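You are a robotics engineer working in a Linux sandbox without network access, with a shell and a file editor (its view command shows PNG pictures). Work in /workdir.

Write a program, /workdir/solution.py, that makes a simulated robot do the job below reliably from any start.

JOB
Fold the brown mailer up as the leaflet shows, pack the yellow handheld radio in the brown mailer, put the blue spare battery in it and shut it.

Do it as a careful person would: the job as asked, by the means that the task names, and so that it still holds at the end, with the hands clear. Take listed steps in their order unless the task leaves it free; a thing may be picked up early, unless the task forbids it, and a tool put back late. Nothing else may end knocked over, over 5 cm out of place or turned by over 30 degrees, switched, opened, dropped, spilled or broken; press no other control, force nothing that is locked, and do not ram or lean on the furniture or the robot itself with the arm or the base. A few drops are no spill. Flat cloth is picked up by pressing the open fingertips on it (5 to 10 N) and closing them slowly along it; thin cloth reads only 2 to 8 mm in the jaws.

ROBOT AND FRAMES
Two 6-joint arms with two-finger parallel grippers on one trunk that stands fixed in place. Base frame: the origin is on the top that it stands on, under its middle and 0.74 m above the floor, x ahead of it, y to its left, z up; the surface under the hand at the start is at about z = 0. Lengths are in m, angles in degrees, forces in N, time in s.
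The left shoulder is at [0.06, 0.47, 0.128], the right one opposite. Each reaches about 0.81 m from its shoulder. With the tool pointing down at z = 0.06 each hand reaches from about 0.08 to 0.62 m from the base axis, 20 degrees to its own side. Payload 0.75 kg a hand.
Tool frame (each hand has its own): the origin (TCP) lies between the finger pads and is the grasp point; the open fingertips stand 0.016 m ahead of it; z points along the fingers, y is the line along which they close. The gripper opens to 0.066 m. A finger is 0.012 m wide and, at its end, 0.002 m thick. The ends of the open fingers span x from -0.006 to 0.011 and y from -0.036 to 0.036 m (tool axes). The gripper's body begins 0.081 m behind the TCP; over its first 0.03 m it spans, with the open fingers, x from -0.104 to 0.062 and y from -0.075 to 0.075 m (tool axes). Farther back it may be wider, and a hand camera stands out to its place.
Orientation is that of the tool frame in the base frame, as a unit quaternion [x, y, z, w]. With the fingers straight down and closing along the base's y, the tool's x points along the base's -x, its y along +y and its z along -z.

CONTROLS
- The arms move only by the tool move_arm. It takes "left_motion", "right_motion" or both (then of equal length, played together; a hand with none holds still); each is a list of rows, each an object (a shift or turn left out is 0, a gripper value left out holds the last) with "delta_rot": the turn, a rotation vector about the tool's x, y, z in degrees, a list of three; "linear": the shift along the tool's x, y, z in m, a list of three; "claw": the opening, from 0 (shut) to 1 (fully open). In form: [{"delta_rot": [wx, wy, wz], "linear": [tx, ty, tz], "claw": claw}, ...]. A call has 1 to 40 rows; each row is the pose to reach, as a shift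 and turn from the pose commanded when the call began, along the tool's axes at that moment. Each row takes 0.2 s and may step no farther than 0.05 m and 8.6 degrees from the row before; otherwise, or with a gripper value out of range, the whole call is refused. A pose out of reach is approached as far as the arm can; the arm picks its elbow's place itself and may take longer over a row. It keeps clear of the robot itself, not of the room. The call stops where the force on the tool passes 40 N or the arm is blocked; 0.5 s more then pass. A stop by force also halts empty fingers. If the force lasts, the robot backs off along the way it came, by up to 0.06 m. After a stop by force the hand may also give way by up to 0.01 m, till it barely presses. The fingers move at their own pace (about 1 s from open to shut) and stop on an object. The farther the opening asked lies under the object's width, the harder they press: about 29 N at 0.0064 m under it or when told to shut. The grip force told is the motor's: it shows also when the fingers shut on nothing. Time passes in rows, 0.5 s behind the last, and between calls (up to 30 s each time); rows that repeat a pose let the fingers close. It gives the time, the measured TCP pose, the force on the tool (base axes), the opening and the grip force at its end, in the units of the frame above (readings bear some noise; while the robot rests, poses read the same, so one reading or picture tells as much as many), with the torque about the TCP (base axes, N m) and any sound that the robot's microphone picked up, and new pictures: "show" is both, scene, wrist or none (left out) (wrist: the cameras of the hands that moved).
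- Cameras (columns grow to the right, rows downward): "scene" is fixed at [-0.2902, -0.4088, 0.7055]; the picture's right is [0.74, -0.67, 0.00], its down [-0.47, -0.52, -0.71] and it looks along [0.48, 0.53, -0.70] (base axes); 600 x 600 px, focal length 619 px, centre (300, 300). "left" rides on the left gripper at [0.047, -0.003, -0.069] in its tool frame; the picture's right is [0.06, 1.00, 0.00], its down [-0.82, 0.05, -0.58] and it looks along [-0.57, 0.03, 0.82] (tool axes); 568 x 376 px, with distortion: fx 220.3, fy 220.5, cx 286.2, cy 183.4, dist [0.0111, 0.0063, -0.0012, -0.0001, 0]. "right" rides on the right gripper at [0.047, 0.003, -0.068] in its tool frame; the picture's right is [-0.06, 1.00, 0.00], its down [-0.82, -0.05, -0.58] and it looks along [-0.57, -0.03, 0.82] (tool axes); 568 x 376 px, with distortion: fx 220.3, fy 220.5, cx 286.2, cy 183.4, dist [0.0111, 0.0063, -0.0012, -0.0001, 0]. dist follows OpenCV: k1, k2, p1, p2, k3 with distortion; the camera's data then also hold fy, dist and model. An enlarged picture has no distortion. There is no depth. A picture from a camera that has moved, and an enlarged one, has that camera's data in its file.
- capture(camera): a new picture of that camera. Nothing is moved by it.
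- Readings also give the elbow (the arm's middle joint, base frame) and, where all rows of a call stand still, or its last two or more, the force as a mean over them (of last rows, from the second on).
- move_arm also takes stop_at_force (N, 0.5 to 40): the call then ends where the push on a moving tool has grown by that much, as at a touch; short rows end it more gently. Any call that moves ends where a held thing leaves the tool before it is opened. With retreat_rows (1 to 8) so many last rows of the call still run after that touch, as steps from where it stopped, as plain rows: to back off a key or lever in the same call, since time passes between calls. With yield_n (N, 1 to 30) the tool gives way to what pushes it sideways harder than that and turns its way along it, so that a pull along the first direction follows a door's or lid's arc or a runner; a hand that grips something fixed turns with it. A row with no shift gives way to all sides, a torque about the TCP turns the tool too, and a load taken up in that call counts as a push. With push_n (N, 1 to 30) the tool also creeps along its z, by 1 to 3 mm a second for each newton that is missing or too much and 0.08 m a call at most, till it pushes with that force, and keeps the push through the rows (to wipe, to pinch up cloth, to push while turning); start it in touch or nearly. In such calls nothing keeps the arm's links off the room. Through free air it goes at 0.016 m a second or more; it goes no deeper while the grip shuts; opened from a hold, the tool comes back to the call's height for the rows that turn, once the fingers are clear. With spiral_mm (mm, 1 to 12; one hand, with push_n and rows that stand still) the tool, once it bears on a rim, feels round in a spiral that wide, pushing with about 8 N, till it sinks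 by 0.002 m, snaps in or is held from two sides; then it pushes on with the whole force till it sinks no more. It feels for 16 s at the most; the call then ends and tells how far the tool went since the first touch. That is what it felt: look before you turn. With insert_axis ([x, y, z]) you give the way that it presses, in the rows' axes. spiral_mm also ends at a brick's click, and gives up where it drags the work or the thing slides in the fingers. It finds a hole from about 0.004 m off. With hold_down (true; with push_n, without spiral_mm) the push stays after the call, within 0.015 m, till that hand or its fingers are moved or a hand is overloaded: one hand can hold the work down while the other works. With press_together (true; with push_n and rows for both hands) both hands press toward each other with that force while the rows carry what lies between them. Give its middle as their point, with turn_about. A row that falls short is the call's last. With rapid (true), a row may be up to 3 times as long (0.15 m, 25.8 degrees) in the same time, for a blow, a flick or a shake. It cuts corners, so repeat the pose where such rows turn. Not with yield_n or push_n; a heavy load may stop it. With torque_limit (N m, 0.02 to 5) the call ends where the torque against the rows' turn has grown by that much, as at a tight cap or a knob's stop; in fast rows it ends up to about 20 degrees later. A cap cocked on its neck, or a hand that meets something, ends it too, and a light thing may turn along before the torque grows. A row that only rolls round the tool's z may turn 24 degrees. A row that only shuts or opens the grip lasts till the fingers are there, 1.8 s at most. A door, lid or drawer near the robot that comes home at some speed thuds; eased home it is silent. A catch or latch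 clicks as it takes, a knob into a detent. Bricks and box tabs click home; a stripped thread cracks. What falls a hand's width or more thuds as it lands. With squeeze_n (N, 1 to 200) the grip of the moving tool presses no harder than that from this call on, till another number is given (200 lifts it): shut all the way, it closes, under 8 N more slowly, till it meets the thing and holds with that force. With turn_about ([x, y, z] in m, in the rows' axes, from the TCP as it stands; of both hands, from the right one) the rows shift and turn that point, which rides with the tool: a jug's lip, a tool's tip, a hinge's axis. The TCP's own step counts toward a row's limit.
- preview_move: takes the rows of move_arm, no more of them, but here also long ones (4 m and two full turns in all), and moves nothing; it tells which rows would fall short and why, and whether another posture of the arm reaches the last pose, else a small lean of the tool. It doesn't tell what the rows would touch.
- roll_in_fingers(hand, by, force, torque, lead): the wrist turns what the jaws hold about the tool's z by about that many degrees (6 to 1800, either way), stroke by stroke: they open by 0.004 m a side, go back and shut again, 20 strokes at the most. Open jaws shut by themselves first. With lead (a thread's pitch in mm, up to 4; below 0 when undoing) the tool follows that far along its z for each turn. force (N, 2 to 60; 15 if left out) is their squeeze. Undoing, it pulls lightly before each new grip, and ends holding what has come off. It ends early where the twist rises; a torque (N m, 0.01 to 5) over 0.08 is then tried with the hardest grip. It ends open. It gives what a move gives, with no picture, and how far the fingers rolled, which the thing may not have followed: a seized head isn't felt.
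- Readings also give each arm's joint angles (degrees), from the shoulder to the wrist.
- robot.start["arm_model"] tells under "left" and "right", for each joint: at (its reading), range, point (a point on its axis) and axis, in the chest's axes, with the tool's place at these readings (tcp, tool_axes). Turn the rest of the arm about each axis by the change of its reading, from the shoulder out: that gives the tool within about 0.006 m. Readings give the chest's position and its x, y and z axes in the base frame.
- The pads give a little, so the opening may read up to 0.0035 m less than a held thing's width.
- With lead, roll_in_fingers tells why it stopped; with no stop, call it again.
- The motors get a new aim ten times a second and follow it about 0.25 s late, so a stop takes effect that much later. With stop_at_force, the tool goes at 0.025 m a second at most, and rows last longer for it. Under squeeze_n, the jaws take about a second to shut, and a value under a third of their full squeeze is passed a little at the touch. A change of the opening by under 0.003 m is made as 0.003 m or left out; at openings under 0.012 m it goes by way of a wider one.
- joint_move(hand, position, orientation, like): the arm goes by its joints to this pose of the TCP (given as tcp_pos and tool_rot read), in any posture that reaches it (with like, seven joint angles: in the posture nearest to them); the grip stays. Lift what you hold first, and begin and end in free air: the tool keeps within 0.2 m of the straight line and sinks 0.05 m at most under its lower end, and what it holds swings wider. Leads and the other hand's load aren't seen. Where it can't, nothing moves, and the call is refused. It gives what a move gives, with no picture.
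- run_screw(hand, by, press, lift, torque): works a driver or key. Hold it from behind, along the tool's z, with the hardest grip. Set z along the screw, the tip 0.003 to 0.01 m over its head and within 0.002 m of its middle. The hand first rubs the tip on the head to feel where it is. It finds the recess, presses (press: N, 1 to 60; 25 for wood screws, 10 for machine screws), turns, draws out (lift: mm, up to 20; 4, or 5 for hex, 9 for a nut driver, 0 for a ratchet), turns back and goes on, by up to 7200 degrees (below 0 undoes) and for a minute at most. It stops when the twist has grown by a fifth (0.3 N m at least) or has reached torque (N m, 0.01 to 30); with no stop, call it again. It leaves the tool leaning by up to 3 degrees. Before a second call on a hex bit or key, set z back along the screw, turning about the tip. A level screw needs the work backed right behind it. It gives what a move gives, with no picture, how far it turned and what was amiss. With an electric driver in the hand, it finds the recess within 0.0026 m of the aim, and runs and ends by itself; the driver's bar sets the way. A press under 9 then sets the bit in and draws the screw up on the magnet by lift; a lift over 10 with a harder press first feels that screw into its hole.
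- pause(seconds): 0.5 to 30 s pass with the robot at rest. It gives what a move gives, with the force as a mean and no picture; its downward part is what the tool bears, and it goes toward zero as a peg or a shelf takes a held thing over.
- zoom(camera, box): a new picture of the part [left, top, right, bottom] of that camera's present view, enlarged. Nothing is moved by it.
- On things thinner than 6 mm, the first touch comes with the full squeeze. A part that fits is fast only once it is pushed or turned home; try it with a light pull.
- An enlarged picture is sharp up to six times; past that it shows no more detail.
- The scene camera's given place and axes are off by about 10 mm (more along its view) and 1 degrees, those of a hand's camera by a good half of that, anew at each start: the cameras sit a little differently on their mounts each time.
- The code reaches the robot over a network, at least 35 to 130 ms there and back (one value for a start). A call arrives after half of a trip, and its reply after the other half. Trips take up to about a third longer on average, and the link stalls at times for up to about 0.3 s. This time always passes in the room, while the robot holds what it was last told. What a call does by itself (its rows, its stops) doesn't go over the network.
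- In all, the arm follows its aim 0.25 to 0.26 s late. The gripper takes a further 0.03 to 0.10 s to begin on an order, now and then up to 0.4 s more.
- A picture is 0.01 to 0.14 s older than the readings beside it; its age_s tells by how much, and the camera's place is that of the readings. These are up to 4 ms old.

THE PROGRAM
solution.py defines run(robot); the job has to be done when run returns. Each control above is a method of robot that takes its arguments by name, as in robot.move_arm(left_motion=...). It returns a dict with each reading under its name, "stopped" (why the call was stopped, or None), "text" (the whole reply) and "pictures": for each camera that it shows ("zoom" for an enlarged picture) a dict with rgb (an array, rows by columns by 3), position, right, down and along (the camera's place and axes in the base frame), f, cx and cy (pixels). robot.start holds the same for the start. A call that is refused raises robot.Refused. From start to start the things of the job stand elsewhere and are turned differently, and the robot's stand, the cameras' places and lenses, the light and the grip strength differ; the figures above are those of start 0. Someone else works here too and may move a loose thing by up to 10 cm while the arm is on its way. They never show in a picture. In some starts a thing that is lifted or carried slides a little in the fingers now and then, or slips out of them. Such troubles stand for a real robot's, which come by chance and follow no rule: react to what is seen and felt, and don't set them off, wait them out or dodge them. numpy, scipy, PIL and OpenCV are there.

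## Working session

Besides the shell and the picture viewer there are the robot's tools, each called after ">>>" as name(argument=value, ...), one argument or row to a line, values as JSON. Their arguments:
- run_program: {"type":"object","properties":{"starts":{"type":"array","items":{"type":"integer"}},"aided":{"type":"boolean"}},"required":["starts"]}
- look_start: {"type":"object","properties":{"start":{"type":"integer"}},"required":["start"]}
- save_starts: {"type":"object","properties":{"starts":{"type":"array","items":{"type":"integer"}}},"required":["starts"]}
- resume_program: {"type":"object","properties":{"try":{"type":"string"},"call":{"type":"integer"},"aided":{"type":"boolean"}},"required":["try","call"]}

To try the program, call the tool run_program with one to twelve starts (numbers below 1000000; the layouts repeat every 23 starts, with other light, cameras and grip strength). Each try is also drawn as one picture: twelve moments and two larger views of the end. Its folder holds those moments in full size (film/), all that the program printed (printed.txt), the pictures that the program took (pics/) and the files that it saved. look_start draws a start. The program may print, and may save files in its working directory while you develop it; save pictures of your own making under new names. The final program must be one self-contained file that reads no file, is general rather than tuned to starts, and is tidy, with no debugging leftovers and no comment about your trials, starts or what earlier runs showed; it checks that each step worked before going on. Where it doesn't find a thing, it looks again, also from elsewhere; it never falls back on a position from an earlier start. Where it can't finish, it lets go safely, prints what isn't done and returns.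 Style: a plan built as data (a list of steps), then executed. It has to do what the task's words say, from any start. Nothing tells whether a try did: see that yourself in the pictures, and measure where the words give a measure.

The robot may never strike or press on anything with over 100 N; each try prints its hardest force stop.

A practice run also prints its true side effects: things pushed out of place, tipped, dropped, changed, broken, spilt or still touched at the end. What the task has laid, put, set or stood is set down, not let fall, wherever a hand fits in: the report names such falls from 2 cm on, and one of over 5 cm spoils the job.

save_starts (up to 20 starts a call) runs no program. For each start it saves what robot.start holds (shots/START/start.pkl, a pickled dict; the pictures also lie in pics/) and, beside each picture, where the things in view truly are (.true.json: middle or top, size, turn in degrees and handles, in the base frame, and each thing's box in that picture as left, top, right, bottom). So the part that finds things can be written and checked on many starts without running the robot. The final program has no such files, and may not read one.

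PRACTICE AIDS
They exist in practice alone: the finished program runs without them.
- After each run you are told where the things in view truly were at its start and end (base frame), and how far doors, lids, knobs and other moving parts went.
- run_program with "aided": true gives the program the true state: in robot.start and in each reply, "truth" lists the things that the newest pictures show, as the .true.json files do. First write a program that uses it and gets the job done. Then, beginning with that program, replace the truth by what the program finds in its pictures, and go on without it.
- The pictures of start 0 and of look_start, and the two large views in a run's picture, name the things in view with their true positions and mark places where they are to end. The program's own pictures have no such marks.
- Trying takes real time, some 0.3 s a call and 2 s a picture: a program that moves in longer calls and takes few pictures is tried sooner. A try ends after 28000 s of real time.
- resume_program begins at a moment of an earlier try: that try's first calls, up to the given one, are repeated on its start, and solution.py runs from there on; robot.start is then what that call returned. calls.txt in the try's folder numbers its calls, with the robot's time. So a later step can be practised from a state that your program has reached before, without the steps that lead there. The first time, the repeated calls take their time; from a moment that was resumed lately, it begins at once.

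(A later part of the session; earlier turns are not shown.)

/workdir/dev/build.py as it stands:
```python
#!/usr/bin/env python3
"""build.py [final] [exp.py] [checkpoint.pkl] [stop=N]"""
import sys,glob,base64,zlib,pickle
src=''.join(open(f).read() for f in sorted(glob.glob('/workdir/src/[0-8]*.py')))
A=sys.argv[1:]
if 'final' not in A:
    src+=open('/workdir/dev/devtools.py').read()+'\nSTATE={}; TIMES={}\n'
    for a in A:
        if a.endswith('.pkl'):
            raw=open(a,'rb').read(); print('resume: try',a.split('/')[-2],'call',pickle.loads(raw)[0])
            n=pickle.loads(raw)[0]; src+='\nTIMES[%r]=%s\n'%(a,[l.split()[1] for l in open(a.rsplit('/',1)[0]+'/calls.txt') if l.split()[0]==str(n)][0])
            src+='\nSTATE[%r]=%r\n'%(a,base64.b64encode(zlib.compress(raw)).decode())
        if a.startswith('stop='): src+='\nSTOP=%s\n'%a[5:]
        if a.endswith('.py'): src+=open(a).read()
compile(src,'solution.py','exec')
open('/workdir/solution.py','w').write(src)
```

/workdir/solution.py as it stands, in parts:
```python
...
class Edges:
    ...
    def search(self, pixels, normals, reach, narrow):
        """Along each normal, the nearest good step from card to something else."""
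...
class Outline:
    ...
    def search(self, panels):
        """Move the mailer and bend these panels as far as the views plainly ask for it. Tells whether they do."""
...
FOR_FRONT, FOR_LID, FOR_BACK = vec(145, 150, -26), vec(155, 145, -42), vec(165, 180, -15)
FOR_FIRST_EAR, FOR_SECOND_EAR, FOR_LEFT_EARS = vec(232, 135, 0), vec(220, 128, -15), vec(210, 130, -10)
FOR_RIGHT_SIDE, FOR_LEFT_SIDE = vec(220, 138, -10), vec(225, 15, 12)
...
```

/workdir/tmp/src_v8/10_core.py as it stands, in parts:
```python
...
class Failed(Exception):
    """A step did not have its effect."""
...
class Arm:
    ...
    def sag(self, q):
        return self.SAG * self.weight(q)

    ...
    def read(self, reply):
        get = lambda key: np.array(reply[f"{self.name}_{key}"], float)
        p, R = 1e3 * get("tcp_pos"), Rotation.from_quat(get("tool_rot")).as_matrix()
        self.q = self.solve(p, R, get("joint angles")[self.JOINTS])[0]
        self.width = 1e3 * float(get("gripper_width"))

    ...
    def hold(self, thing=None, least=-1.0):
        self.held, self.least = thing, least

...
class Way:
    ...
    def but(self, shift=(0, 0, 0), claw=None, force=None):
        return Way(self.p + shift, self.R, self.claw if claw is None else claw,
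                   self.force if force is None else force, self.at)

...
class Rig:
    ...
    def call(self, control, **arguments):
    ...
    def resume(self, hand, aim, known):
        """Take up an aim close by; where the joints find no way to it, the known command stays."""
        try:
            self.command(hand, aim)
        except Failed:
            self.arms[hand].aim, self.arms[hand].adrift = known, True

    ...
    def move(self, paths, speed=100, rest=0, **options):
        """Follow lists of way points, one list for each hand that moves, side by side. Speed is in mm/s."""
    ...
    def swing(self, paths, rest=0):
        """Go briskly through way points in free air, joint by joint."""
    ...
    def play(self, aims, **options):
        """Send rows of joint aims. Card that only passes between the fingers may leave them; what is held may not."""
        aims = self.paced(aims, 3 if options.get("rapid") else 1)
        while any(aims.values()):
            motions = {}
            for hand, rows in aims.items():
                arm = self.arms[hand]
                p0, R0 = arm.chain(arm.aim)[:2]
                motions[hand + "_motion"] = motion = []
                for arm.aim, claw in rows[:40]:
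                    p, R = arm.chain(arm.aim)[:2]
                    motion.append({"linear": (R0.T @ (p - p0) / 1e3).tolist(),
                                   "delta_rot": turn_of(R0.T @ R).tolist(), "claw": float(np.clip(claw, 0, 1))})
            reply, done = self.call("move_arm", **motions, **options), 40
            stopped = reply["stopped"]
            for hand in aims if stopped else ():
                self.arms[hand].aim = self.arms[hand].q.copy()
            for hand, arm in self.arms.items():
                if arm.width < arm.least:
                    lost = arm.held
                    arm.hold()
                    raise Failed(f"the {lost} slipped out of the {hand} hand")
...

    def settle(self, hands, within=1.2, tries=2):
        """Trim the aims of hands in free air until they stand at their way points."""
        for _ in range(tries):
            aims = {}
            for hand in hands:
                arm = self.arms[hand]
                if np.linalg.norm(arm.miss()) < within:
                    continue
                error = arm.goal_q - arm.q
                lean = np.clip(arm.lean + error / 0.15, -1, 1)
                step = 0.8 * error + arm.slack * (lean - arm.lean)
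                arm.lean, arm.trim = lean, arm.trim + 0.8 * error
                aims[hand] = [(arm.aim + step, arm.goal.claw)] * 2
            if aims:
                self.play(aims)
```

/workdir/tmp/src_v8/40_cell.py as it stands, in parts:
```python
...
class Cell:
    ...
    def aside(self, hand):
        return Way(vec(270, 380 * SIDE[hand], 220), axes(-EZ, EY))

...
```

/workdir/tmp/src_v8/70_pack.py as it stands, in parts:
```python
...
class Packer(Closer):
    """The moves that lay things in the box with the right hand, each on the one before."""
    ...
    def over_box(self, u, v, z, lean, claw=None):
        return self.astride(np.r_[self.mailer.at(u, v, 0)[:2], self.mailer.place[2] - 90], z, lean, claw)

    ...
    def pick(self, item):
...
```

```bash
cd /workdir && cat src/60_shut.py src/70_pack.py src/35_items.py
```

```text
# ---------------------------------------------------------------- the lid

class Closer(Folder):
    """The moves that fold the lid's flaps and shut it."""

    TUCK_GRIPS = {"left": (35, 20), "right": (54, 38)}

    def lid_spot(self, rise, along, v=0.0, tuck=0.0, radius=0.0, off=0.0):
        """A point along the lid and, at this fold of the tuck flap, along the flap and off its outer face."""
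        way = lambda angle: vec(cos(angle), 0, sin(angle))
        hinge = Hinge(HALF_U, v, 0).at(self.mailer["back"], WALL)
        return hinge + along * way(rise) + radius * way(rise + tuck) + off * way(rise + tuck - 90)

    def note_lid(self, rise, tuck):
        self.mailer["lid"], self.mailer["tuck"] = rise - self.mailer["back"], tuck

    def pinch_tuck(self, hand, rise, tuck=0.0, weight=0.0, grip=None):
        """The fingers on both faces of the tuck flap, reaching in over its corner and pushing toward the lid's hinge."""
        side, (v, slant) = SIDE[hand], grip or self.TUCK_GRIPS[hand]
        force = -weight * vec(cos(rise), 0, sin(rise))
        return self.tip(self.lid_spot(rise, LID, side * v, tuck, 22), 180, rise + tuck - 90, -side * slant, -side, 0, 0, force)

    def stand_lid(self, hand, place):
        """Hold the lid upright by its tuck flap with this hand, and free the other.

        While the lid still lies back, the box is kept turned so that the hand reaches in past the leaflet.
        """
        mailer, other = self.mailer, OTHER[hand]
        if self.arms[hand].held == "tuck":
            return
        if hand == "left":
            self.stand_lid("right", place)
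        else:
            self.bring("left", place + (0, 5, -20), 30)
            self.retire("right")
        self.take(hand, "tuck", lambda: self.pinch_tuck(hand, mailer.rise, mailer["tuck"]), 0.7)
        paths = {hand: [self.pinch_tuck(hand, rise) for rise in np.linspace(mailer.rise, 88, 4)] + [self.pinch_tuck(hand, 88, 0, 8)]}
        if self.arms[other].held == "tuck":
            paths[other] = [self.pinch_tuck(other, 88)]
        self.note_lid(88, 0)
        self.rig.move(paths, rest=1)
        if hand == "right":
            self.slide(place)
        self.release(other)

    def fold_wing(self, hand, place):
        """Sweep the wing on this hand's side in."""
        side, name, mailer = SIDE[hand], f"{hand} wing", self.mailer

        def finger(angle, force=0.0, spare=0):
            inward = vec(-sin(mailer.rise), 0, cos(mailer.rise))
            way, normal = side * cos(angle) * EY + sin(angle) * inward, side * sin(angle) * EY - cos(angle) * inward
            off, tilt = np.interp(angle, (0, 45, 90, 160), (12, 12, 7, 6)), np.interp(angle, (0, 90, 150), (-8, 0, 16))
            spot = self.lid_spot(mailer.rise, 58, side * WING_V) + 41 * way + (off + spare) * normal
            return self.tip(spot, 180, tilt, -side * 30, -side, force=-force * normal)

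        self.stand_lid(OTHER[hand], place)
        first = finger(0, spare=12)
        self.rig.swing({hand: [finger(60, spare=40).back(50), first.back(60)]})
        mailer[name] = 160
        self.rig.move({hand: [first] + [finger(angle, 2) for angle in np.linspace(8, 160, 8)]}, speed=80, rest=1)
        self.rig.call("pause", seconds=3)
        mailer[name] = 92
        self.rig.move({hand: [finger(angle) for angle in (135, 110, 75)] + [finger(75).back(60)]}, speed=120, rest=1)

    def fold_tuck(self, place):
        """Lay the lid back while the pinched tuck flap stays upright."""
        rig, middle = self.rig, (14, 13)
        self.stand_lid("left", place)
        self.hold_front("right", 15, 14)
        first, second = self.pinch_tuck("left", 88), self.pinch_tuck("left", 70, grip=middle)
        self.note_lid(70, 0)
        rig.move({"left": [first, first.but(claw=0.2), second.but(claw=0.2), second]}, rest=2)
        for steps in (((52, 25), (35, 55), (24, 85), (20, 108)), ((30, 85), (42, 58))):
            self.note_lid(*steps[-1])
            rig.move({"left": [self.pinch_tuck("left", *step, grip=middle) for step in steps]}, rest=3)
        self.release("left")
        self.note_lid(57, 44)
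        self.retire("left")

    def set_box(self, place):
        """Turn the box so that the right hand is before it and the left hand behind it."""
        self.hold_front("right", 15, 14)
        self.rig.swing({"left": [self.aside("left")]})
        self.slide(place)
        self.retire(*HANDS)

    def push_tuck(self, rise, tuck, tilt, claw, force=0.0, way=None, spare=0.0):
        """The front finger on the outer face of the tuck flap, pushing square to it or in the given direction."""
        way = rise + tuck + 90 if way is None else way
        spot = self.lid_spot(rise, LID, 0, tuck, 34, 2.5 + spare)
        return self.tip(spot, 180, tilt, 0, -1, claw, 1, force * vec(cos(way), 0, sin(way)))

    def tip_lid(self):
        """Bring the lid forward over the box by bearing down on its tuck flap with the left hand."""
        mailer, rig = self.mailer, self.rig
        rise, tuck = mailer.rise, mailer["tuck"]
        first = self.push_tuck(rise, tuck, -18, 0, spare=12)
        rig.swing({"left": [first.back(50).but(20 * EZ), first.back(35)], "right": [self.aside("right")]})
        steps = [(rise, tuck, -18, 0, 1)] + [step for step in (
            (62, 56, -18, 0, 2), (75, 64, -15, 0, 3), (95, 70, -15, 0, 3.5), (115, 70, -15, 0, 3.5), (132, 66, -15, 0, 3.5))
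            if step[0] > rise]
        self.note_lid(132, 66)
        rig.move({"left": [first] + [self.push_tuck(*step) for step in steps]}, speed=80, rest=1)
        self.note_lid(97, 55)
        last = self.push_tuck(95, 40, -25, 0)
        rig.move({"left": [self.push_tuck(115, 55, -15, 0), last, last.but(mailer.R @ vec(50, 0, 30))]}, speed=150)
        self.retire(*HANDS)

    def curl_tuck(self):
        """With the left hand behind the box, lower the lid and curl its tuck flap in with the right hand's front finger."""
        mailer, rig = self.mailer, self.rig
        rise, tuck, behind = mailer.rise, mailer["tuck"], mailer.R @ EX
        stop = self.tip((HALF_U + 3, 0, 48), 180, -38)
        first = self.push_tuck(rise, tuck, 10, 0.68, spare=10)
        rig.swing({"left": [stop.but(20 * behind).back(110), stop.but(20 * behind).back(20)]})
        rig.swing({"right": [first.back(60).but(mailer.R @ vec(-60, 0, 0)), first.back(25)]})
        rig.move({"left": [stop.but(8 * behind), stop], "right": [first]}, speed=60, rest=1)
        steps = [(rise, tuck, 10, 1)] + [(max(rise, least), *rest) for least, *rest in (
            (116, 64, 14, 3), (127, 82, 18, 5), (132, 100, 22, 7), (138, 116, 24, 8), (147, 118, 24, 8), (156, 112, 24, 8))]
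        ways = [self.push_tuck(rise, tuck, tilt, 0.68, force, rise + 175) for rise, tuck, tilt, force in steps]
        self.note_lid(156, 112)
        rig.move({"right": ways, "left": [stop.but(force=-0.6 * max(0, way.force @ behind) * behind) for way in ways]},
                 speed=50, rest=1)

    def shut_lid(self):
        """Get the tuck flap in, and press the lid home with the right hand's back finger."""
        ways = [self.tip(self.lid_spot(rise, 62, off=2), 180, tilt, 0, -1, 1, -1, -weight * EZ)
                for rise, tilt, weight in ((159, 18, 5), (170, 8, 8), (180, 0, 10), (180, 0, 16))]
        if self.mailer.rise < 165:
            self.curl_tuck()
        else:
            self.approach({"right": ways[0]})
        self.note_lid(180, 90)
        self.rig.move({"right": ways, "left": [self.arms["left"].goal.back(0)]}, speed=50, rest=3)
        if self.arms["right"].miss()[2] > 2:
            raise Failed("the lid does not go home")
        self.leave(HANDS, 60)
        self.retire(*HANDS)


# ---------------------------------------------------------------- packing

class Packer(Closer):
    """The moves that lay things in the box with the right hand, each on the one before."""

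    LOOKOUTS = ((150, -240), (250, -200), (120, -130), (60, -300), (260, -340))
    ELBOW_Y = -542

    def __init__(self, robot):
        super().__init__(robot)
        self.stack = {}                 # the things in the box and their places, from the floor up
        self.source = None              # the way point at which the load was picked up
        self.stilt = 0.0                # how far the fingertips are above the load's underside
        self.lean = 0                   # how far the hand leans on the load
        self.ahead = 1                  # 1 if the load's head points the way of the camera, else -1

    def astride(self, place, z, lean, claw=None, weight=0.0):
        """The fingertips at this height on both sides of a thing, the hand leaning away from the right shoulder."""
        R = axes(-EZ, heading(place[2] % 180 + 90)) @ spin(lean * EY)
        return Way(vec(*place[:2], z) - TIP * R[:, 2], R, claw, -weight * EZ)

    def least_lean(self, place, z):
        """How far the hand must lean there for the elbow to stay off the wall on the robot's right."""
        arm = self.arms["right"]
        for lean in (0, 10, 20, 30):
            if arm.chain(arm.posture(self.astride(place, z, lean)))[2][2, 1] > self.ELBOW_Y:
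                return lean
        raise Failed("there is no room for the right arm")

    def over_box(self, u, v, z, lean, claw=None):
        return self.astride(np.r_[self.mailer.at(u, v, 0)[:2], self.mailer.place[2] - 90], z, lean, claw)

    def level(self):
        return CARD + sum(item.size[2] for item in self.stack)

    def sight(self, item, spot, z, reach):
        """The place of a thing and the height that it lies on, as seen from above a spot, or None."""
        self.rig.swing({"right": [self.astride(spot, z, self.least_lean(spot, z), 1)]}, rest=2)
        view = self.view("right")
        place = item.find(view, BOARD, spot, reach)
        if place is None:
            return None
        floor = 0.0 if item.on_table(view, place) else BOARD
        place = item.find(view, floor, place, 15)
        return None if place is None else (place, floor)

    def seek(self, item):
        """Look for a thing from one place after another, then close in on it till it lies still under the hand."""
        for spot in self.LOOKOUTS:
            seen = self.sight(item, (*spot, -90), 230, 190)
            for height in (120, 55, 55, 55):
                if seen is None:
                    break
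                before, floor = seen
                seen = self.sight(item, before, floor + height, 120)
                if seen and height < 100 and np.hypot(*(seen[0] - before)[:2]) < 8:
                    return seen
        raise Failed(f"the {item.name} is nowhere to be seen")

    def pick(self, item):
        rig, arm = self.rig, self.arms["right"]
        place, floor = self.seek(item)
        self.lean = lean = self.least_lean(place, 95)
        z = floor + item.size[2] - 12 + lean / 8
        rig.move({"right": [self.astride(place, z + 22, lean, 1)]}, rest=1)
        rig.settle(["right"])
        rig.move({"right": [self.astride(place, z, lean, claw) for claw in (1, 0.5)]}, speed=50, rest=3)
        self.pinched("right", item.name, item.size[1])
        self.source, self.stilt = arm.goal, arm.point(arm.goal.at)[2] - floor
        self.ahead = np.sign(heading(place[2]) @ arm.goal.R[:, 0])
        rig.move({"right": [self.astride(place, 85 + self.stilt, lean)]}, speed=150)

    def set_down(self, way, weight=3):
        """Lower the load on to what is under it and open the fingers just enough."""
        rig, arm = self.rig, self.arms["right"]
        rig.move({"right": [way.but(8 * EZ), way.but(force=-weight * EZ)]}, speed=50, rest=2)
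        if arm.miss()[2] > 10:
            raise Failed(f"the {arm.held} has met something on its way down")
        opened = way.but(claw=(arm.width + 6) / OPENING)
        arm.hold()
        rig.move({"right": [opened, opened, opened.but(40 * EZ)]})

    def pack(self, item):
        rig, mailer = self.rig, self.mailer
        rig.swing({"left": [self.aside("left")]})
        if not self.arms["right"].held:
            self.pick(item)
        v = self.ahead * item.head / 2
        for place in self.stack.values():
            v = mailer.local(vec(*place[:2], 0))[1]
        path = [self.over_box(u, v, self.stilt + z, self.lean) for u, z in ((-110, 85), (-8, 85), (0, 72))]
        rig.move({"right": path}, speed=150, rest=1)
        rig.settle(["right"])
        self.set_down(self.over_box(0, v, self.level() + self.stilt, self.lean))

    def packed(self, item):
        """Whether a thing is seen lying in the box, clear of where the lid's flaps go in."""
        mailer, rig = self.mailer, self.rig
        if self.arms["right"].held:
            return False
        rig.move({"right": [self.over_box(-15, 0, 115, 0, 1)]}, speed=150, rest=2)
        place = item.find(self.view("right"), self.level(), mailer.place, 70)
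        rig.move({"right": [self.over_box(-110, 0, 130, 0)]}, speed=200)
        if place is None:
            return False
        length, width = item.size[:2] / 2
        corners = item.laid(place, 0, np.array([(a, b) for a in (-length, length + item.head) for b in (-width, width)]))
        if any(abs(u) > HALF_U - 8 or abs(v) > WING_V - 2 for u, v, _ in map(mailer.local, corners)):
            return False
        self.stack[item] = place
        return True

    def finish(self):
        """Put back what is still held and bring both hands clear."""
        self.withdraw()
        if self.arms["right"].held:
            self.rig.swing({"right": [self.source.but(60 * EZ)]})
            self.set_down(self.source)
        self.rig.swing({hand: [self.aside(hand)] for hand in HANDS}, rest=1)


# ---------------------------------------------------------------- the things to pack

class Item:
    """A flat thing with a coloured rim: its body's size, the rim's width, and how far it sticks out at its head."""

    def __init__(self, name, size, rim, head, tint):
        self.name, self.size, self.rim, self.head, self.tint = name, vec(*size), rim, head, tint
        along, across = np.meshgrid(*(np.arange(-half - 5.5, half + 6) for half in self.size[:2] / 2))
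        self.spots = np.c_[along.ravel(), across.ravel()]
        depth = (self.size[:2] / 2 - np.abs(self.spots)).min(1)
        self.band, self.margin = (depth > 0) & (depth < rim), depth < -1
        self.weights = self.band / self.band.sum() - self.margin / self.margin.sum()

    def laid(self, place, z, spots=None):
        """Points of the top face when the body's middle and its head's azimuth are at this place."""
        flat = place[:2] + (self.spots if spots is None else spots) @ spin(place[2] * EZ)[:2, :2].T
        return np.c_[flat, np.full(len(flat), z)]

    def find(self, view, floor, middle, reach):
        """Where a view shows it lying at this height within reach of a point: x, y and azimuth, or None."""
        cell, z, camera = 2.0, floor + self.size[2], view.camera()
        colour = np.clip(self.tint(view), 0, 1).astype(np.float32)
        shown = lambda image, points: view.sample(image, view.project(points, camera))
        half = int(np.hypot(*self.size[:2]) / 2 / cell) + 5
        steps = cell * np.arange(-int(reach / cell) - half, int(reach / cell) + half + 1)
        grid = np.stack([*np.meshgrid(middle[0] + steps, middle[1] + steps), np.full((len(steps),) * 2, z)], -1)
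        evidence, best = shown(colour, grid), (-np.inf, None)
        for turn in range(0, 180, 5):
            pattern = np.zeros((2 * half + 1,) * 2, np.float32)
            columns, rows = np.round(self.laid(vec(0, 0, turn), 0)[:, :2].T / cell).astype(int) + half
            np.add.at(pattern, (rows, columns), self.weights)
            _, score, _, (column, row) = cv2.minMaxLoc(cv2.matchTemplate(evidence, pattern, cv2.TM_CCORR))
            if score > best[0]:
                best = score, vec(*grid[row + half, column + half, :2], turn)
        result = minimize(lambda place: -shown(colour, self.laid(place, z)) @ self.weights, best[1], method="Nelder-Mead",
                          options={"initial_simplex": best[1] + 2 * np.eye(4, 3), "xatol": 0.1, "fatol": 1e-3})
        place, self.score = result.x, -result.fun
        if self.score < 0.22:
            return None
        keys = self.spots[(np.abs(self.spots[:, 0] + 13) < 3) & (np.abs(self.spots[:, 1]) < 14)]
        if shown(view.light, self.laid(place, z, keys)).mean() < shown(view.light, self.laid(place, z, -keys)).mean():
            place[2] -= 180
        return place

    def on_table(self, view, place):
        around = self.laid(place, 0, 1.3 * self.spots[self.margin])
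        return view.sample(view.table, view.project(around)).mean() > 0.6


BOARD = 10.0
RADIO = Item("radio", (93, 49, 22), 4, 32, lambda view: np.minimum((view.green - 0.3) / 0.5, view.red / 0.2))
BATTERY = Item("battery", (72, 44, 17), 5, 0, lambda view: (-view.green - 0.35) / 0.25 * (view.light > 20))
LOADS = (RADIO.name, BATTERY.name)
```

```bash
cd /workdir && grep -n "push_n\|adrift" src/*.py; python3 - <<'EOF'
p='/workdir/src/10_core.py'
s=open(p).read()
old=s[s.index('            reply, done = self.call("move_arm"'):s.index('    def settle(')]
new='''            reply = self.call("move_arm", **motions, **options)
            stopped = reply["stopped"]
            ended = stopped or "".join(line for line in reply["text"].splitlines() if "out of reach" in line)
            for arm in map(self.arms.get, aims if ended else ()):
                arm.aim = arm.q.copy() if stopped else arm.q - arm.sag(arm.q)
            for hand, arm in self.arms.items():
                if arm.width < arm.least:
                    lost = arm.held
                    arm.hold()
                    raise Failed(f"the {lost} slipped out of the {hand} hand")
            if stopped and "left the tool" not in stopped:
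                raise Failed(f"a move was stopped: {stopped}")
            done = 40
            if ended:
                row = re.search(r"row (\\d+)", ended)
                done = int(row.group(1)) if row else 1
                for hand, rows in aims.items():
                    self.resume(hand, rows[:done][-1][0], self.arms[hand].aim)
            aims = {hand: rows[done:] for hand, rows in aims.items()}

'''
s=s.replace(old,new)
s=s.replace('''"""Send rows of joint aims. Card that only passes between the fingers may leave them; what is held may not."""''','''"""Send rows of joint aims, and go on where a row fell short or card that only passed between the fingers left them."""''')
open(p,'w').write(s)
EOF
python3 dev/build.py runs/082_start61/ck_5.pkl stop=7; sed -i 's/vec(232, 135, 0)/vec(212, 138, 0)/' solution.py; grep -n "FOR_FIRST_EAR, " solution.py
```

```text
src/10_core.py:91:        self.adrift = False             # whether the robot's command may differ from the aim
src/10_core.py:256:            self.arms[hand].aim, self.arms[hand].adrift = known, True
src/10_core.py:300:            if arm.adrift:
src/10_core.py:301:                arm.adrift = False
src/10_core.py:345:                self.arms[hand].adrift |= "push_n" in options or f"{hand} hand out of reach" in reply["text"]
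resume: try 082_start61 call 138
1694:FOR_FIRST_EAR, FOR_SECOND_EAR, FOR_LEFT_EARS = vec(212, 138, 0), vec(220, 128, -15), vec(210, 130, -10)
```

>>> resume_program(
  try="082_start61",
  call=138,
  aided=true,
)

```text
start 61: the program ran to its end; ended at 257 s after 27 calls; force stops 0; side effects: parcel front is still touched; picture: runs/084_start61/film.png
truly, at the start (base frame, m): brown mailer middle [0.162, 0.095, 0.002], turned -56.0 degrees; yellow handheld radio middle [0.173, -0.256, 0.021], turned -78.0 degrees; brown mailer inside top [0.165, 0.097, 0.003], turned -56.0 degrees; blue spare battery middle [0.073, -0.27, 0.019], turned -85.0 degrees; brown mailer right back ear middle [0.295, 0.05, 0.002], turned to 0.0 degrees (shut 90.0, open 0.0); brown mailer right wall top middle [0.251, -0.037, 0.002], turned to 0.0 degrees (shut 90.0, open 0.0); brown mailer right outer wall middle [0.231, -0.008, 0.002], turned to -0.0 degrees (shut 90.0, open 0.0); brown mailer right inner wall middle [0.271, -0.067, 0.002], turned to 0.0 degrees (shut 90.0, open 0.0); brown mailer right lid wing middle [0.362, 0.105, 0.002], turned to 0.0 degrees (shut 90.0, open 0.0); brown mailer right front ear middle [0.153, -0.045, 0.002], turned to -0.0 degrees (shut 90.0, open 0.0); brown mailer back wall middle [0.234, 0.143, 0.002], turned to -0.0 degrees (shut 90.0, open 0.0); brown mailer lid middle [0.304, 0.19, 0.002], turned to -0.0 degrees (shut 90.0, open 0.0); brown mailer front wall middle [0.09, 0.047, 0.002], turned to 0.0 degrees (shut 90.0, open 0.0); mailer leaflet middle [0.549, 0.144, 0.133], turned -73.0 degrees; brown mailer tuck flap middle [0.371, 0.236, 0.002], turned to -0.0 degrees (shut 90.0, open 0.0); brown mailer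 left back ear middle [0.17, 0.235, 0.002], turned to 0.0 degrees (shut 90.0, open 0.0)
truly, at the end (base frame, m): brown mailer middle [0.218, 0.126, 0.002], turned -106.0 degrees; yellow handheld radio middle [0.173, -0.256, 0.021], turned -78.0 degrees; brown mailer inside top [0.222, 0.125, 0.003], turned -106.0 degrees; blue spare battery middle [0.073, -0.27, 0.019], turned -85.0 degrees; brown mailer front wall middle [0.164, 0.141, 0.034], turned to 87.2 degrees (shut 90.0, open 0.0); brown mailer left front ear middle [0.189, 0.249, 0.032], turned to -13.4 degrees (shut 90.0, open 0.0); brown mailer right lid wing middle [0.31, -0.007, 0.082], turned to 0.3 degrees (shut 90.0, open 0.0); brown mailer left outer wall middle [0.251, 0.245, 0.002], turned to 0.3 degrees (shut 90.0, open 0.0); brown mailer right back ear middle [0.234, 0.028, 0.039], turned to 84.8 degrees (shut 90.0, open 0.0); brown mailer left wall top middle [0.261, 0.279, 0.002], turned to -0.0 degrees (shut 90.0, open 0.0); brown mailer lid middle [0.338, 0.092, 0.082], turned to -48.5 degrees (shut 90.0, open 0.0); brown mailer back wall middle [0.281, 0.108, 0.032], turned to 70.0 degrees (shut 90.0, open 0.0); brown mailer left back ear middle [0.311, 0.216, 0.031], turned to -1.1 degrees (shut 90.0, open 0.0); brown mailer right front ear middle [0.164, 0.051, 0.034], turned to 91.1 degrees (shut 90.0, open 0.0); brown mailer right outer wall middle [0.184, 0.007, 0.002], turned to 0.1 degrees (shut 90.0, open 0.0); brown mailer left inner wall middle [0.271, 0.313, 0.002], turned to -0.0 degrees (shut 90.0, open 0.0)
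truly, parts that move: brown mailer right back ear turns from 90 (shut) to 0 (open) degrees: 0 at the start, -2.4 to 145.9 on the way, 84.8 at the end; brown mailer right wall top turns from 90 (shut) to 0 (open) degrees: 0 at the start, 0 to 0 on the way, 0 at the end; brown mailer right outer wall turns from 90 (shut) to 0 (open) degrees: -0 at the start, -0 to 0.1 on the way, 0.1 at the end; brown mailer right inner wall turns from 90 (shut) to 0 (open) degrees: 0 at the start, 0 to 0 on the way, -0 at the end; brown mailer right lid wing turns from 90 (shut) to 0 (open) degrees: 0 at the start, 0 to 0.3 on the way, 0.3 at the end; brown mailer right front ear turns from 90 (shut) to 0 (open) degrees: -0 at the start, -13.5 to 158.3 on the way, 91.1 at the end; brown mailer back wall turns from 90 (shut) to 0 (open) degrees: -0 at the start, -0 to 78.1 on the way, 70 at the end; brown mailer lid turns from 90 (shut) to 0 (open) degrees: -0 at the start, -48.5 to -0 on the way, -48.5 at the end
LEFT 16
```

```bash
cd /workdir && sed -n '/== 5 /,/== 6 /p' runs/084_start61/log.txt | cut -c1-220; cat src/20_mailer.py
```

```text
== 5 fold the right front ear in call 138 t 0 > 
139 slide<bring l[-55,49,30]e[-1,2,-2]F[0,6,12]w2 > back=71 bat[73,-270,19,-85,0] mai[210,137,2,0,0] front=87 Lfe=-14 Rfe=-14 rad[173,-256,21,-78,0]
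140 fold_front_ear~ r[-77,-159,113]e[0,1,0]F[0,-4,0]w0 > 
142 LOOK fold_front_ear [212. 138.   0.]->[212. 140.   0.] back=69 lid=-45 Rfe=-13 103:170/314:542 > 
143 fold_front_ear r[-86,-139,70]e[0,0,1]F[-1,-5,0]w0 > 
   !! 144 ["right hand out of reach, approached as far as the arm can: row 4 (row 4: the arm would meet the robot's body; short by 0.011 m and 0.0 degrees)"]
145 fold_front_ear r[-27,-65,22]e[-5,4,-2]F[0,-6,0]w0 > Rfe=158
147 fold_front_ear r[-24,-128,97]e[-2,4,-2]F[1,3,-3]w0 > Rfe=91
149 retire<fold_front_ear~ r[1,-150,168]e[1,0,-2]F[-1,-2,-2]w66 > 
151 LOOK run<_run_code [212. 140.   0.]->[214. 139.   1.] back=70 lid=-46 Rfe=94 219:452/318:539 > 
== 6 fold the right back ear in call 151 t 230 > 


# ---------------------------------------------------------------- the mailer
# Its own frame: u from the front wall to the lid, v to the left, z up from the table (mm).

CARD = 3.0
HALF_U, HALF_V, WALL = 54.0, 90.9, 65.0
EAR_V, WING_V, LID, SPINE, INNER = 87.4, 79.6, 104.5, 6.6, 62.4
SLOTS = [[(a, s * 81.7), (b, s * 81.7), (b, s * 86.2), (a, s * 86.2)]
         for s in (1, -1) for a, b in ((16.8, 39.6), (-39.6, -16.8))]


def die_cut():
    """Each panel of the flat blank: parent, a point of its crease, the way it lies from there, outline."""
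    across = lambda half: half + [(u, -v) for u, v in half[::-1]]
    along = lambda half: half + [(-u, v) for u, v in half[::-1]]
    panels = {
        "floor": (None, None, None, across([(-54, 90.9), (54, 90.9)])),
        "front": ("floor", (-54, 0), (-1, 0), across([(-54, 87.4), (-118.8, 87.4), (-118.8, 11), (-113.3, 9.6),
                                                      (-109.3, 5.6), (-107.8, 0.1)])),
        "back": ("floor", (54, 0), (1, 0), across([(54, 87.4), (119, 87.4)])),
        "lid": ("back", (119, 0), (1, 0), across([(119, 79.6), (223.5, 79.6)])),
        "tuck": ("lid", (223.5, 0), (1, 0), across([(223.5, 75.4), (261.5, 75.4), (269.2, 73.9), (275.6, 69.5),
                                                    (280, 63.1), (281.5, 55.4)])),
    }
    ear = [(57, 87.4), (57, 133), (60.9, 137), (100.9, 137), (114.9, 112.3), (116.7, 87.4)]
    for hand, s in SIDE.items():
        for name, parent, v, outline in (
                ("front ear", "front", 87.4, [(-u, v) for u, v in ear]),
                ("back ear", "back", 87.4, ear),
                ("wing", "lid", 79.6, [(121.8, 79.6), (123, 89.4), (126.2, 98), (133.1, 108.4), (141.3, 116.8),
                                       (152.7, 126.3), (165.4, 135.4), (196.9, 135.4), (216.8, 79.6)]),
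                ("outer", "floor", 90.9, along([(54, 90.9), (55.2, 96.7), (55.2, 155.9)])),
                ("spine", f"{hand} outer", 155.9, along([(51.2, 155.9), (51, 162.5)])),
                ("inner", f"{hand} spine", 162.5, along([(51, 162.5), (48.4, 224.9), (38.6, 224.9), (36.8, 228),
                                                         (19.5, 228), (18, 224.9)]))):
            panels[f"{hand} {name}"] = (parent, (0, s * v), (0, s), [(u, s * v) for u, v in outline])
    return panels


PANELS = die_cut()
NAMES = list(PANELS)


def inside(points, outline):
    """Which of these plane points lie within a polygon."""
    a = np.asarray(outline, float)
    b = np.roll(a, -1, 0)
    x, y = points[:, :1], points[:, 1:2]
    crossing = a[:, 0] + (y - a[:, 1]) * (b[:, 0] - a[:, 0]) / (b[:, 1] - a[:, 1] + 1e-12)
    return (((a[:, 1] > y) != (b[:, 1] > y)) & (x < crossing)).sum(1) % 2 == 1


def edge_samples(step=3.5):
    """Points along the panels' edges, with their outward directions and their panels."""
    points, normals, owners = [], [], []
    for index, outline, sense in [(i, p[3], 1) for i, p in enumerate(PANELS.values())] + [(0, s, -1) for s in SLOTS]:
        corners = np.array(outline, float)
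        sense *= np.sign(cv2.contourArea(corners.astype(np.float32), True))
        for a, b in zip(corners, np.roll(corners, -1, 0)):
            length = np.linalg.norm(b - a)
            count = int(length / step) if length > 5 else 0
            for k in range(count):
                points.append(a + (b - a) * (k + 0.5) / count)
                normals.append(sense * vec(b[1] - a[1], a[0] - b[0]) / length)
                owners.append(index)
    flat = lambda rows, z: np.c_[rows, np.full(len(rows), z)]
    return flat(points, CARD / 2), flat(normals, 0), np.array(owners)


EDGE_POINTS, EDGE_NORMALS, EDGE_OWNERS = edge_samples()
CORNERS = np.array([(u, v, CARD / 2) for panel in PANELS.values() for u, v in panel[3]])
CORNER_OWNERS = np.array([index for index, panel in enumerate(PANELS.values()) for _ in panel[3]])


class Mailer:
    """Where the mailer lies (x, y, turn) and how far each crease is folded."""

    def __init__(self):
        self.place = np.zeros(3)
        self.folds = np.zeros(len(NAMES))

    def __getitem__(self, name):
        return self.folds[NAMES.index(name)]

    def __setitem__(self, name, angle):
        self.folds[NAMES.index(name)] = angle

    @property
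    def rise(self):
        """The lid's angle to the table behind the box."""
        return self["back"] + self["lid"]

    @property
    def R(self):
        return spin(self.place[2] * EZ)

    def at(self, u, v, z):
        return vec(*self.place[:2], 0) + self.R @ vec(u, v, z)

    def local(self, point):
        return self.R.T @ (point - self.at(0, 0, 0))

    def frames(self):
        """For each panel the turn and the shift that take it from the flat blank to where it is."""
        turns, shifts = [self.R], [self.at(0, 0, 0)]
        for (parent, point, way, _), angle in zip(list(PANELS.values())[1:], self.folds[1:]):
            fold, pivot = spin(angle * vec(way[1], -way[0], 0)), vec(*point, CARD / 2)
            index = NAMES.index(parent)
            shifts.append(shifts[index] + turns[index] @ (pivot - fold @ pivot))
            turns.append(turns[index] @ fold)
        return np.array(turns), np.array(shifts)

    def corners(self):
        turns, shifts = self.frames()
        return np.einsum("nij,nj->ni", turns[CORNER_OWNERS], CORNERS) + shifts[CORNER_OWNERS]

    def range_along(self, eye, rays):
        """At which multiple of each ray from the eye the card is first met."""
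        nearest = np.full(len(rays), np.inf)
        for name, turn, shift in zip(NAMES, *self.frames()):
            origin, way = turn.T @ (eye - shift), rays @ turn
            share = (np.copysign(CARD / 2, origin[2] - CARD / 2) + CARD / 2 - origin[2]) / (way[:, 2] + 1e-12)
            spots = origin[:2] + share[:, None] * way[:, :2]
            hit = (share > 0) & inside(spots, PANELS[name][3])
            for slot in SLOTS if name == "floor" else ():
                hit &= ~inside(spots, slot)
            nearest = np.where(hit, np.minimum(nearest, share), nearest)
        return nearest
```

```bash
cd /workdir && grep -l "slipped out" runs/*/log.txt | while read f; do echo "--- $f"; grep -B3 -A1 "slipped out" $f | cut -c1-250; done 2>/dev/null | tail -70
```

```text
--- runs/064_start13/log.txt
361 pick<pack r[-296,66,15]e[1,-2,0]F[-1,1,1]w43 > bat[39,-252,18,-92,0]
   !! 362 ['stopped in row 3 (right hand): the held thing left the tool; the commanded pose is now the measured one']
362 pick<pack r[-296,66,93]e[1,-3,3]F[-2,-1,-2]w33 > 
## Trouble with the step 'put the spare battery in': the battery slipped out of the right hand.
365 withdraw<recover l[380,71,270]e[1,0,-1]F[0,4,-3]w66 > 
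--- runs/071_start47/log.txt
353 pick<pack r[-285,-35,14]e[-2,0,-1]F[0,0,2]w43 > bat[133,-270,18,-87,0]
   !! 354 ['stopped in row 3 (right hand): the held thing left the tool; the commanded pose is now the measured one']
354 pick<pack r[-284,-35,89]e[-1,-1,0]F[1,-1,-4]w34 > bat[136,-279,19,-88,0]
## Trouble with the step 'put the spare battery in': the battery slipped out of the right hand.
357 withdraw<recover l[377,66,272]e[1,0,-1]F[0,2,-3]w66 > 
--- runs/075_start59/log.txt
356 pick<pack r[-305,63,14]e[-1,-1,-1]F[-1,1,2]w43 > bat[35,-251,18,-91,0]
   !! 357 ['stopped in row 3 (right hand): the held thing left the tool; the commanded pose is now the measured one']
357 pick<pack r[-304,63,89]e[0,-1,0]F[0,-1,-3]w34 > bat[36,-249,19,-92,0]
## Trouble with the step 'put the spare battery in': the battery slipped out of the right hand.
360 withdraw<recover l[377,74,274]e[1,0,-2]F[-1,3,-3]w66 > 
--- runs/082_start63/log.txt
362 pick<pack r[-297,76,89]e[0,1,0]F[1,-1,-2]w44 > bat[27,-244,82,-95,0]
   !! 363 ['stopped in row 1 (right hand): the held thing left the tool; the commanded pose is now the measured one']
363 pack r[-288,73,91]e[-288,55,15]F[0,0,0]w34 > bat[27,-245,19,-94,0]
## Trouble with the step 'put the spare battery in': the battery slipped out of the right hand.
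366 withdraw<recover l[379,57,279]e[1,0,0]F[1,3,-2]w66 > 
```

```bash
cd /workdir && cat runs/082_start63/printed.txt | tail; ls runs/082_start63; sed -n '/== 19 /,/== 21 /p' runs/082_start63/log.txt | cut -c1-220; sed -n 358,366p runs/082_start63/calls.txt; sed -n 352,358p runs/075_start59/calls.txt
```

```text
Trouble with the step 'put the spare battery in': the battery slipped out of the right hand.
LEFT 0
calls.txt
ck_0.pkl
ck_1.pkl
ck_10.pkl
ck_11.pkl
ck_12.pkl
ck_13.pkl
ck_14.pkl
ck_15.pkl
ck_16.pkl
ck_17.pkl
ck_18.pkl
ck_19.pkl
ck_2.pkl
ck_20.pkl
ck_21.pkl
ck_22.pkl
ck_3.pkl
ck_4.pkl
ck_5.pkl
ck_6.pkl
ck_7.pkl
ck_8.pkl
ck_9.pkl
film
film.png
joints.pkl
log.txt
looks.pkl
pics
printed.txt
solution.py
== 19 pack the radio call 333 t 547 > back=89 bat[32,-247,19,-95,0] mai[195,10,2,71,0] front=90 Lbe=90 Lfe=90 Linner=90 Lwing=95 Louter=90 Ltop=89 lid=-32 Rbe=90 Rfe=90 Rinner=93 Rwing=88 Router=90 Rtop=87 tuck=42 rad[13
334 pack~ l[378,57,206]e[1,2,2]F[0,1,-3]w66 > 
335 sight<seek~ r[-249,-38,231]e[-1,0,1]F[3,0,1]w66 > 
336 FIND radio 10.0 [ 131. -240.  -89.] 0.34 > 
336 FIND radio 10.0 [ 131. -240.  -89.] 0.34 > 
337 sight<seek~ r[-255,-21,130]e[-1,-2,0]F[0,-1,2]w66 > 
338 FIND radio 10.0 [ 130. -240.  -89.] 0.46 > 
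338 FIND radio 10.0 [ 130. -240.  -89.] 0.46 > 
339 sight<seek~ r[-257,-20,67]e[-2,-1,2]F[0,0,2]w66 > 
340 FIND radio 10.0 [ 130. -240.  -89.] 0.46 > 
340 FIND radio 10.0 [ 130. -240.  -89.] 0.46 > 
341 pick<pack r[-256,-19,44]e[-1,-1,2]F[1,-1,2]w66 > 
343 pick<pack r[-256,-17,17]e[-1,1,-3]F[0,0,2]w49 > rad[128,-253,21,-88,0]
344 pick<pack r[-255,-17,90]e[0,1,-2]F[1,0,-4]w49 > rad[129,-252,94,-88,0]
345 pack r[-1,17,74]e[-1,1,-5]F[-7,0,-2]w49 > rad[190,9,77,-18,1]
348 set_down<pack r[0,15,12]e[0,-1,1]F[-3,-1,12]w49 > rad[192,9,14,-19,0]
349 set_down<pack r[3,16,52]e[3,0,2]F[1,0,-3]w56 > 
350 packed r[-12,2,117]e[3,2,2]F[0,0,-3]w66 > 
351 FIND radio 3.0 [179.   9. -20.] 0.48 > 
352 packed r[-105,2,130]e[5,2,0]F[5,0,0]w66 > 
== 20 put the spare battery in call 352 t 576 > 
353 pack~ l[378,57,209]e[1,2,5]F[0,0,-1]w66 > 
354 sight<seek~ r[-248,-37,227]e[0,1,-3]F[3,0,2]w66 > 
355 FIND battery 10.0 [  33. -248.   84.] 0.49 > 
355 FIND battery 10.0 [  33. -248.   84.] 0.49 > 
356 sight<seek~ r[-294,70,131]e[0,0,1]F[3,1,1]w66 > 
357 FIND battery 10.0 [  30. -248.  -96.] 0.37 > 
357 FIND battery 10.0 [  30. -249.  -96.] 0.37 > 
358 sight<seek~ r[-297,74,63]e[-1,1,-2]F[0,-1,2]w66 > 
359 FIND battery 10.0 [  28. -248.  -96.] 0.38 > 
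359 FIND battery 10.0 [  29. -248.  -96.] 0.38 > 
360 pick<pack r[-297,75,37]e[-1,1,0]F[1,1,2]w66 > 
361 pick<pack r[-298,74,13]e[-2,-1,-2]F[1,1,1]w43 > bat[28,-246,18,-95,0]
362 pick<pack r[-297,76,89]e[0,1,0]F[1,-1,-2]w44 > bat[27,-244,82,-95,0]
   !! 363 ['stopped in row 1 (right hand): the held thing left the tool; the commanded pose is now the measured one']
363 pack r[-288,73,91]e[-288,55,15]F[0,0,0]w34 > bat[27,-245,19,-94,0]
## Trouble with the step 'put the spare battery in': the battery slipped out of the right hand.
366 withdraw<recover l[379,57,279]e[1,0,0]F[1,3,-2]w66 > 
367 withdraw<recover r[-290,72,160]e[-1,-1,0]F[0,0,-2]w34 > 
368 withdraw<recover~ l[375,20,225]e[-1,-3,1]F[-1,0,2]w66 > 
369 withdraw<recover~ r[-264,84,223]e[-2,-2,-1]F[-2,-2,-1]w34 > 
370 recover~ l[87,37,234]e[-3,-1,-1]F[3,2,-2]w66 r[-92,-26,236]e[2,1,1]F[-4,0,-2]w66 > 
373 LOOK recover [197.   6.  71.]->[197.   6.  70.] lid=-33 76:154/136:259/217:385 > 
374 retire<recover~ l[191,55,168]e[1,1,-2]F[-3,-3,1]w66 r[-136,-64,169]e[1,-1,-1]F[4,-1,1]w66 > 
375 packed r[-14,1,116]e[1,1,1]F[-6,-1,-2]w66 > 
376 FIND battery 25.0 None -0.00 > 
377 packed r[-110,-1,128]e[0,-1,-2]F[4,0,0]w66 > 
378 pack~ l[377,57,206]e[0,-1,2]F[-1,0,-2]w66 > 
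379 sight<seek~ r[-248,-40,226]e[-1,-1,-4]F[3,-1,1]w66 > 
380 FIND battery 10.0 [  29. -246.   85.] 0.49 > 
380 FIND battery 10.0 [  29. -246.   85.] 0.49 > 
381 sight<seek~ r[-293,73,125]e[0,0,-5]F[3,1,2]w66 > 
382 FIND battery 10.0 [  25. -246.  -95.] 0.37 > 
382 FIND battery 10.0 [  25. -247.  -95.] 0.37 > 
383 sight<seek~ r[-296,78,62]e[-1,2,-3]F[1,-1,1]w66 > bat[92,-249,19,-96,0]
384 FIND battery 10.0 [  95. -251.   81.] 0.39 > bat[107,-249,19,-98,0]
384 FIND battery 10.0 [  95. -251.   80.] 0.39 > 
385 sight<seek~ r[-275,11,64]e[1,2,-1]F[3,1,-1]w66 > bat[119,-248,19,-101,0]
386 FIND battery 10.0 [ 115. -252. -102.] 0.46 > 
386 FIND battery 10.0 [ 115. -252. -102.] 0.46 > 
387 sight<seek~ r[-269,-9,64]e[1,0,-1]F[-3,1,-1]w66 > 
388 FIND battery 10.0 [ 115. -252.   78.] 0.42 > 
388 FIND battery 10.0 [ 115. -252.   78.] 0.42 > 
389 pick<pack r[-270,-10,34]e[0,0,-3]F[0,0,1]w66 > 
392 pick<pack r[-271,-9,15]e[-1,1,0]F[1,-1,0]w43 > bat[114,-248,18,-101,0]
393 pick<pack r[-270,-7,92]e[0,3,1]F[0,0,-3]w43 > bat[112,-245,95,-101,0]
394 pack r[1,22,80]e[1,4,3]F[-5,1,-2]w43 > bat[170,18,82,-19,0]
396 set_down<pack r[-1,17,32]e[-1,-1,1]F[1,1,8]w43 > bat[174,14,34,-19,1]
397 set_down<pack r[1,17,73]e[1,-1,3]F[0,-1,-2]w50 > 
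398 packed r[-14,-2,118]e[1,-2,3]F[1,0,-2]w66 > 
399 FIND battery 25.0 [177.  11. -20.] 0.31 > 
400 packed r[-111,-1,130]e[-1,-1,0]F[4,-1,0]w66 > 
== 21 bring the lid over call 400 t 639 > 
358 582.5 s move_arm
359 582.6 s capture
360 584.0 s move_arm
361 587.3 s move_arm
362 588.5 s move_arm
363 590.0 s move_arm
364 590.8 s joint_move
365 591.6 s joint_move
366 593.5 s move_arm
352 555.9 s capture
353 557.2 s move_arm
354 558.2 s move_arm
355 559.1 s move_arm
356 562.8 s move_arm
357 564.2 s move_arm
358 565.0 s joint_move
```

```bash
cd /workdir && mkdir -p exp && cat > exp/drop.py <<'EOF'

DROP_U=-48; _pk=Packer.pack; _once=[]
def _pack(self,item):
    if _once: return _pk(self,item)
    _once.append(1); rig=self.rig
    rig.swing({"left": [self.aside("left")]}); self.pick(item)
    path=[self.over_box(u, 16, self.stilt + z, self.lean) for u, z in ((-110, 85), (DROP_U, 85))]
    rig.move({"right": path}, speed=150)
    rig.move({"right": [path[-1].but(claw=0.85)]*2}); self.arms['right'].hold()
    rig.call('capture',camera='right'); rig.call('capture',camera='scene')
    raise Failed('test drop')
Packer.pack=_pack
EOF
python3 dev/build.py exp/drop.py runs/082_start62/ck_20.pkl
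```

```text
resume: try 082_start62 call 355
```

>>> resume_program(
  try="082_start62",
  call=355,
  aided=true,
)

```text
start 62: the program ran to its end; ended at 741 s after 123 calls; force stops 0; side effects: parcel pack was dropped, not set down; blue spare battery was let fall 7 cm into its place; picture: runs/085_start62/film.png
truly, at the start (base frame, m): brown mailer middle [0.077, 0.167, 0.002], turned -85.0 degrees; yellow handheld radio middle [0.15, -0.239, 0.021], turned -92.0 degrees; brown mailer inside top [0.081, 0.167, 0.003], turned -85.0 degrees; blue spare battery middle [0.05, -0.227, 0.019], turned -99.0 degrees; brown mailer tuck flap middle [0.329, 0.188, 0.002], turned to -0.0 degrees (shut 90.0, open 0.0); brown mailer lid middle [0.248, 0.181, 0.002], turned to -0.0 degrees (shut 90.0, open 0.0); brown mailer right lid wing middle [0.257, 0.078, 0.002], turned to 0.0 degrees (shut 90.0, open 0.0); brown mailer left lid wing middle [0.239, 0.284, 0.002], turned to 0.0 degrees (shut 90.0, open 0.0); mailer leaflet middle [0.575, 0.028, 0.133], turned -77.0 degrees; brown mailer back wall middle [0.163, 0.174, 0.002], turned to -0.0 degrees (shut 90.0, open 0.0); brown mailer right back ear middle [0.171, 0.063, 0.002], turned to 0.0 degrees (shut 90.0, open 0.0); brown mailer left back ear middle [0.152, 0.285, 0.002], turned to 0.0 degrees (shut 90.0, open 0.0); brown mailer right inner wall middle [0.094, -0.027, 0.002], turned to 0.0 degrees (shut 90.0, open 0.0); black job board middle [0.095, -0.231, 0.012], turned -95.0 degrees; brown mailer right wall top middle [0.091, 0.008, 0.002], turned to 0.0 degrees (shut 90.0, open 0.0); brown mailer right outer wall middle [0.087, 0.044, 0.002], turned to -0.0 degrees (shut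 90.0, open 0.0)
truly, at the end (base frame, m): brown mailer middle [0.193, 0.004, 0.002], turned -20.0 degrees; yellow handheld radio middle [0.19, 0.004, 0.014], turned -20.0 degrees; brown mailer inside top [0.194, 0.008, 0.003], turned -20.0 degrees; blue spare battery middle [0.163, -0.03, 0.025], turned -20.0 degrees; brown mailer tuck flap middle [0.231, 0.107, 0.181], turned to 44.8 degrees (shut 90.0, open 0.0); black job board middle [0.095, -0.231, 0.012], turned -95.0 degrees; brown mailer lid middle [0.222, 0.084, 0.11], turned to -33.6 degrees (shut 90.0, open 0.0); brown mailer left lid wing middle [0.142, 0.092, 0.123], turned to 94.4 degrees (shut 90.0, open 0.0); brown mailer right lid wing middle [0.289, 0.039, 0.123], turned to 93.5 degrees (shut 90.0, open 0.0); brown mailer back wall middle [0.212, 0.055, 0.034], turned to 88.9 degrees (shut 90.0, open 0.0); brown mailer right wall top middle [0.275, -0.026, 0.067], turned to 88.5 degrees (shut 90.0, open 0.0); brown mailer front wall middle [0.174, -0.047, 0.034], turned to 89.1 degrees (shut 90.0, open 0.0); brown mailer left back ear middle [0.121, 0.063, 0.033], turned to 89.5 degrees (shut 90.0, open 0.0); brown mailer right outer wall middle [0.279, -0.027, 0.034], turned to 89.6 degrees (shut 90.0, open 0.0); brown mailer right inner wall middle [0.272, -0.025, 0.035], turned to 90.8 degrees (shut 90.0, open 0.0); brown mailer left wall top middle [0.111, 0.034, 0.067], turned to 87.8 degrees (shut 90.0, open 0.0)
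truly, parts that move: brown mailer tuck flap turns from 90 (shut) to 0 (open) degrees: -0 at the start, -0 to 106.7 on the way, 44.8 at the end; brown mailer lid turns from 90 (shut) to 0 (open) degrees: -0 at the start, -96.2 to 68.7 on the way, -33.6 at the end; brown mailer right lid wing turns from 90 (shut) to 0 (open) degrees: 0 at the start, 0 to 163.8 on the way, 93.5 at the end; brown mailer left lid wing turns from 90 (shut) to 0 (open) degrees: 0 at the start, 0 to 164.9 on the way, 94.4 at the end; brown mailer back wall turns from 90 (shut) to 0 (open) degrees: -0 at the start, -0.1 to 139.2 on the way, 88.9 at the end; brown mailer right back ear turns from 90 (shut) to 0 (open) degrees: 0 at the start, -6.7 to 146.5 on the way, 89.5 at the end; brown mailer left back ear turns from 90 (shut) to 0 (open) degrees: 0 at the start, -6.7 to 147.1 on the way, 89.5 at the end; brown mailer right inner wall turns from 90 (shut) to 0 (open) degrees: 0 at the start, 0 to 108.4 on the way, 90.8 at the end
Trouble with the step 'put the spare battery in': test drop.
Trouble with the step 'put the spare battery in': the battery is nowhere to be seen.
Trouble with the step 'put the spare battery in': the battery is nowhere to be seen.
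Trouble with the step 'put the spare battery in': the battery is nowhere to be seen.
Trouble with the step 'put the spare battery in': the battery is nowhere to be seen.
LEFT 3
```

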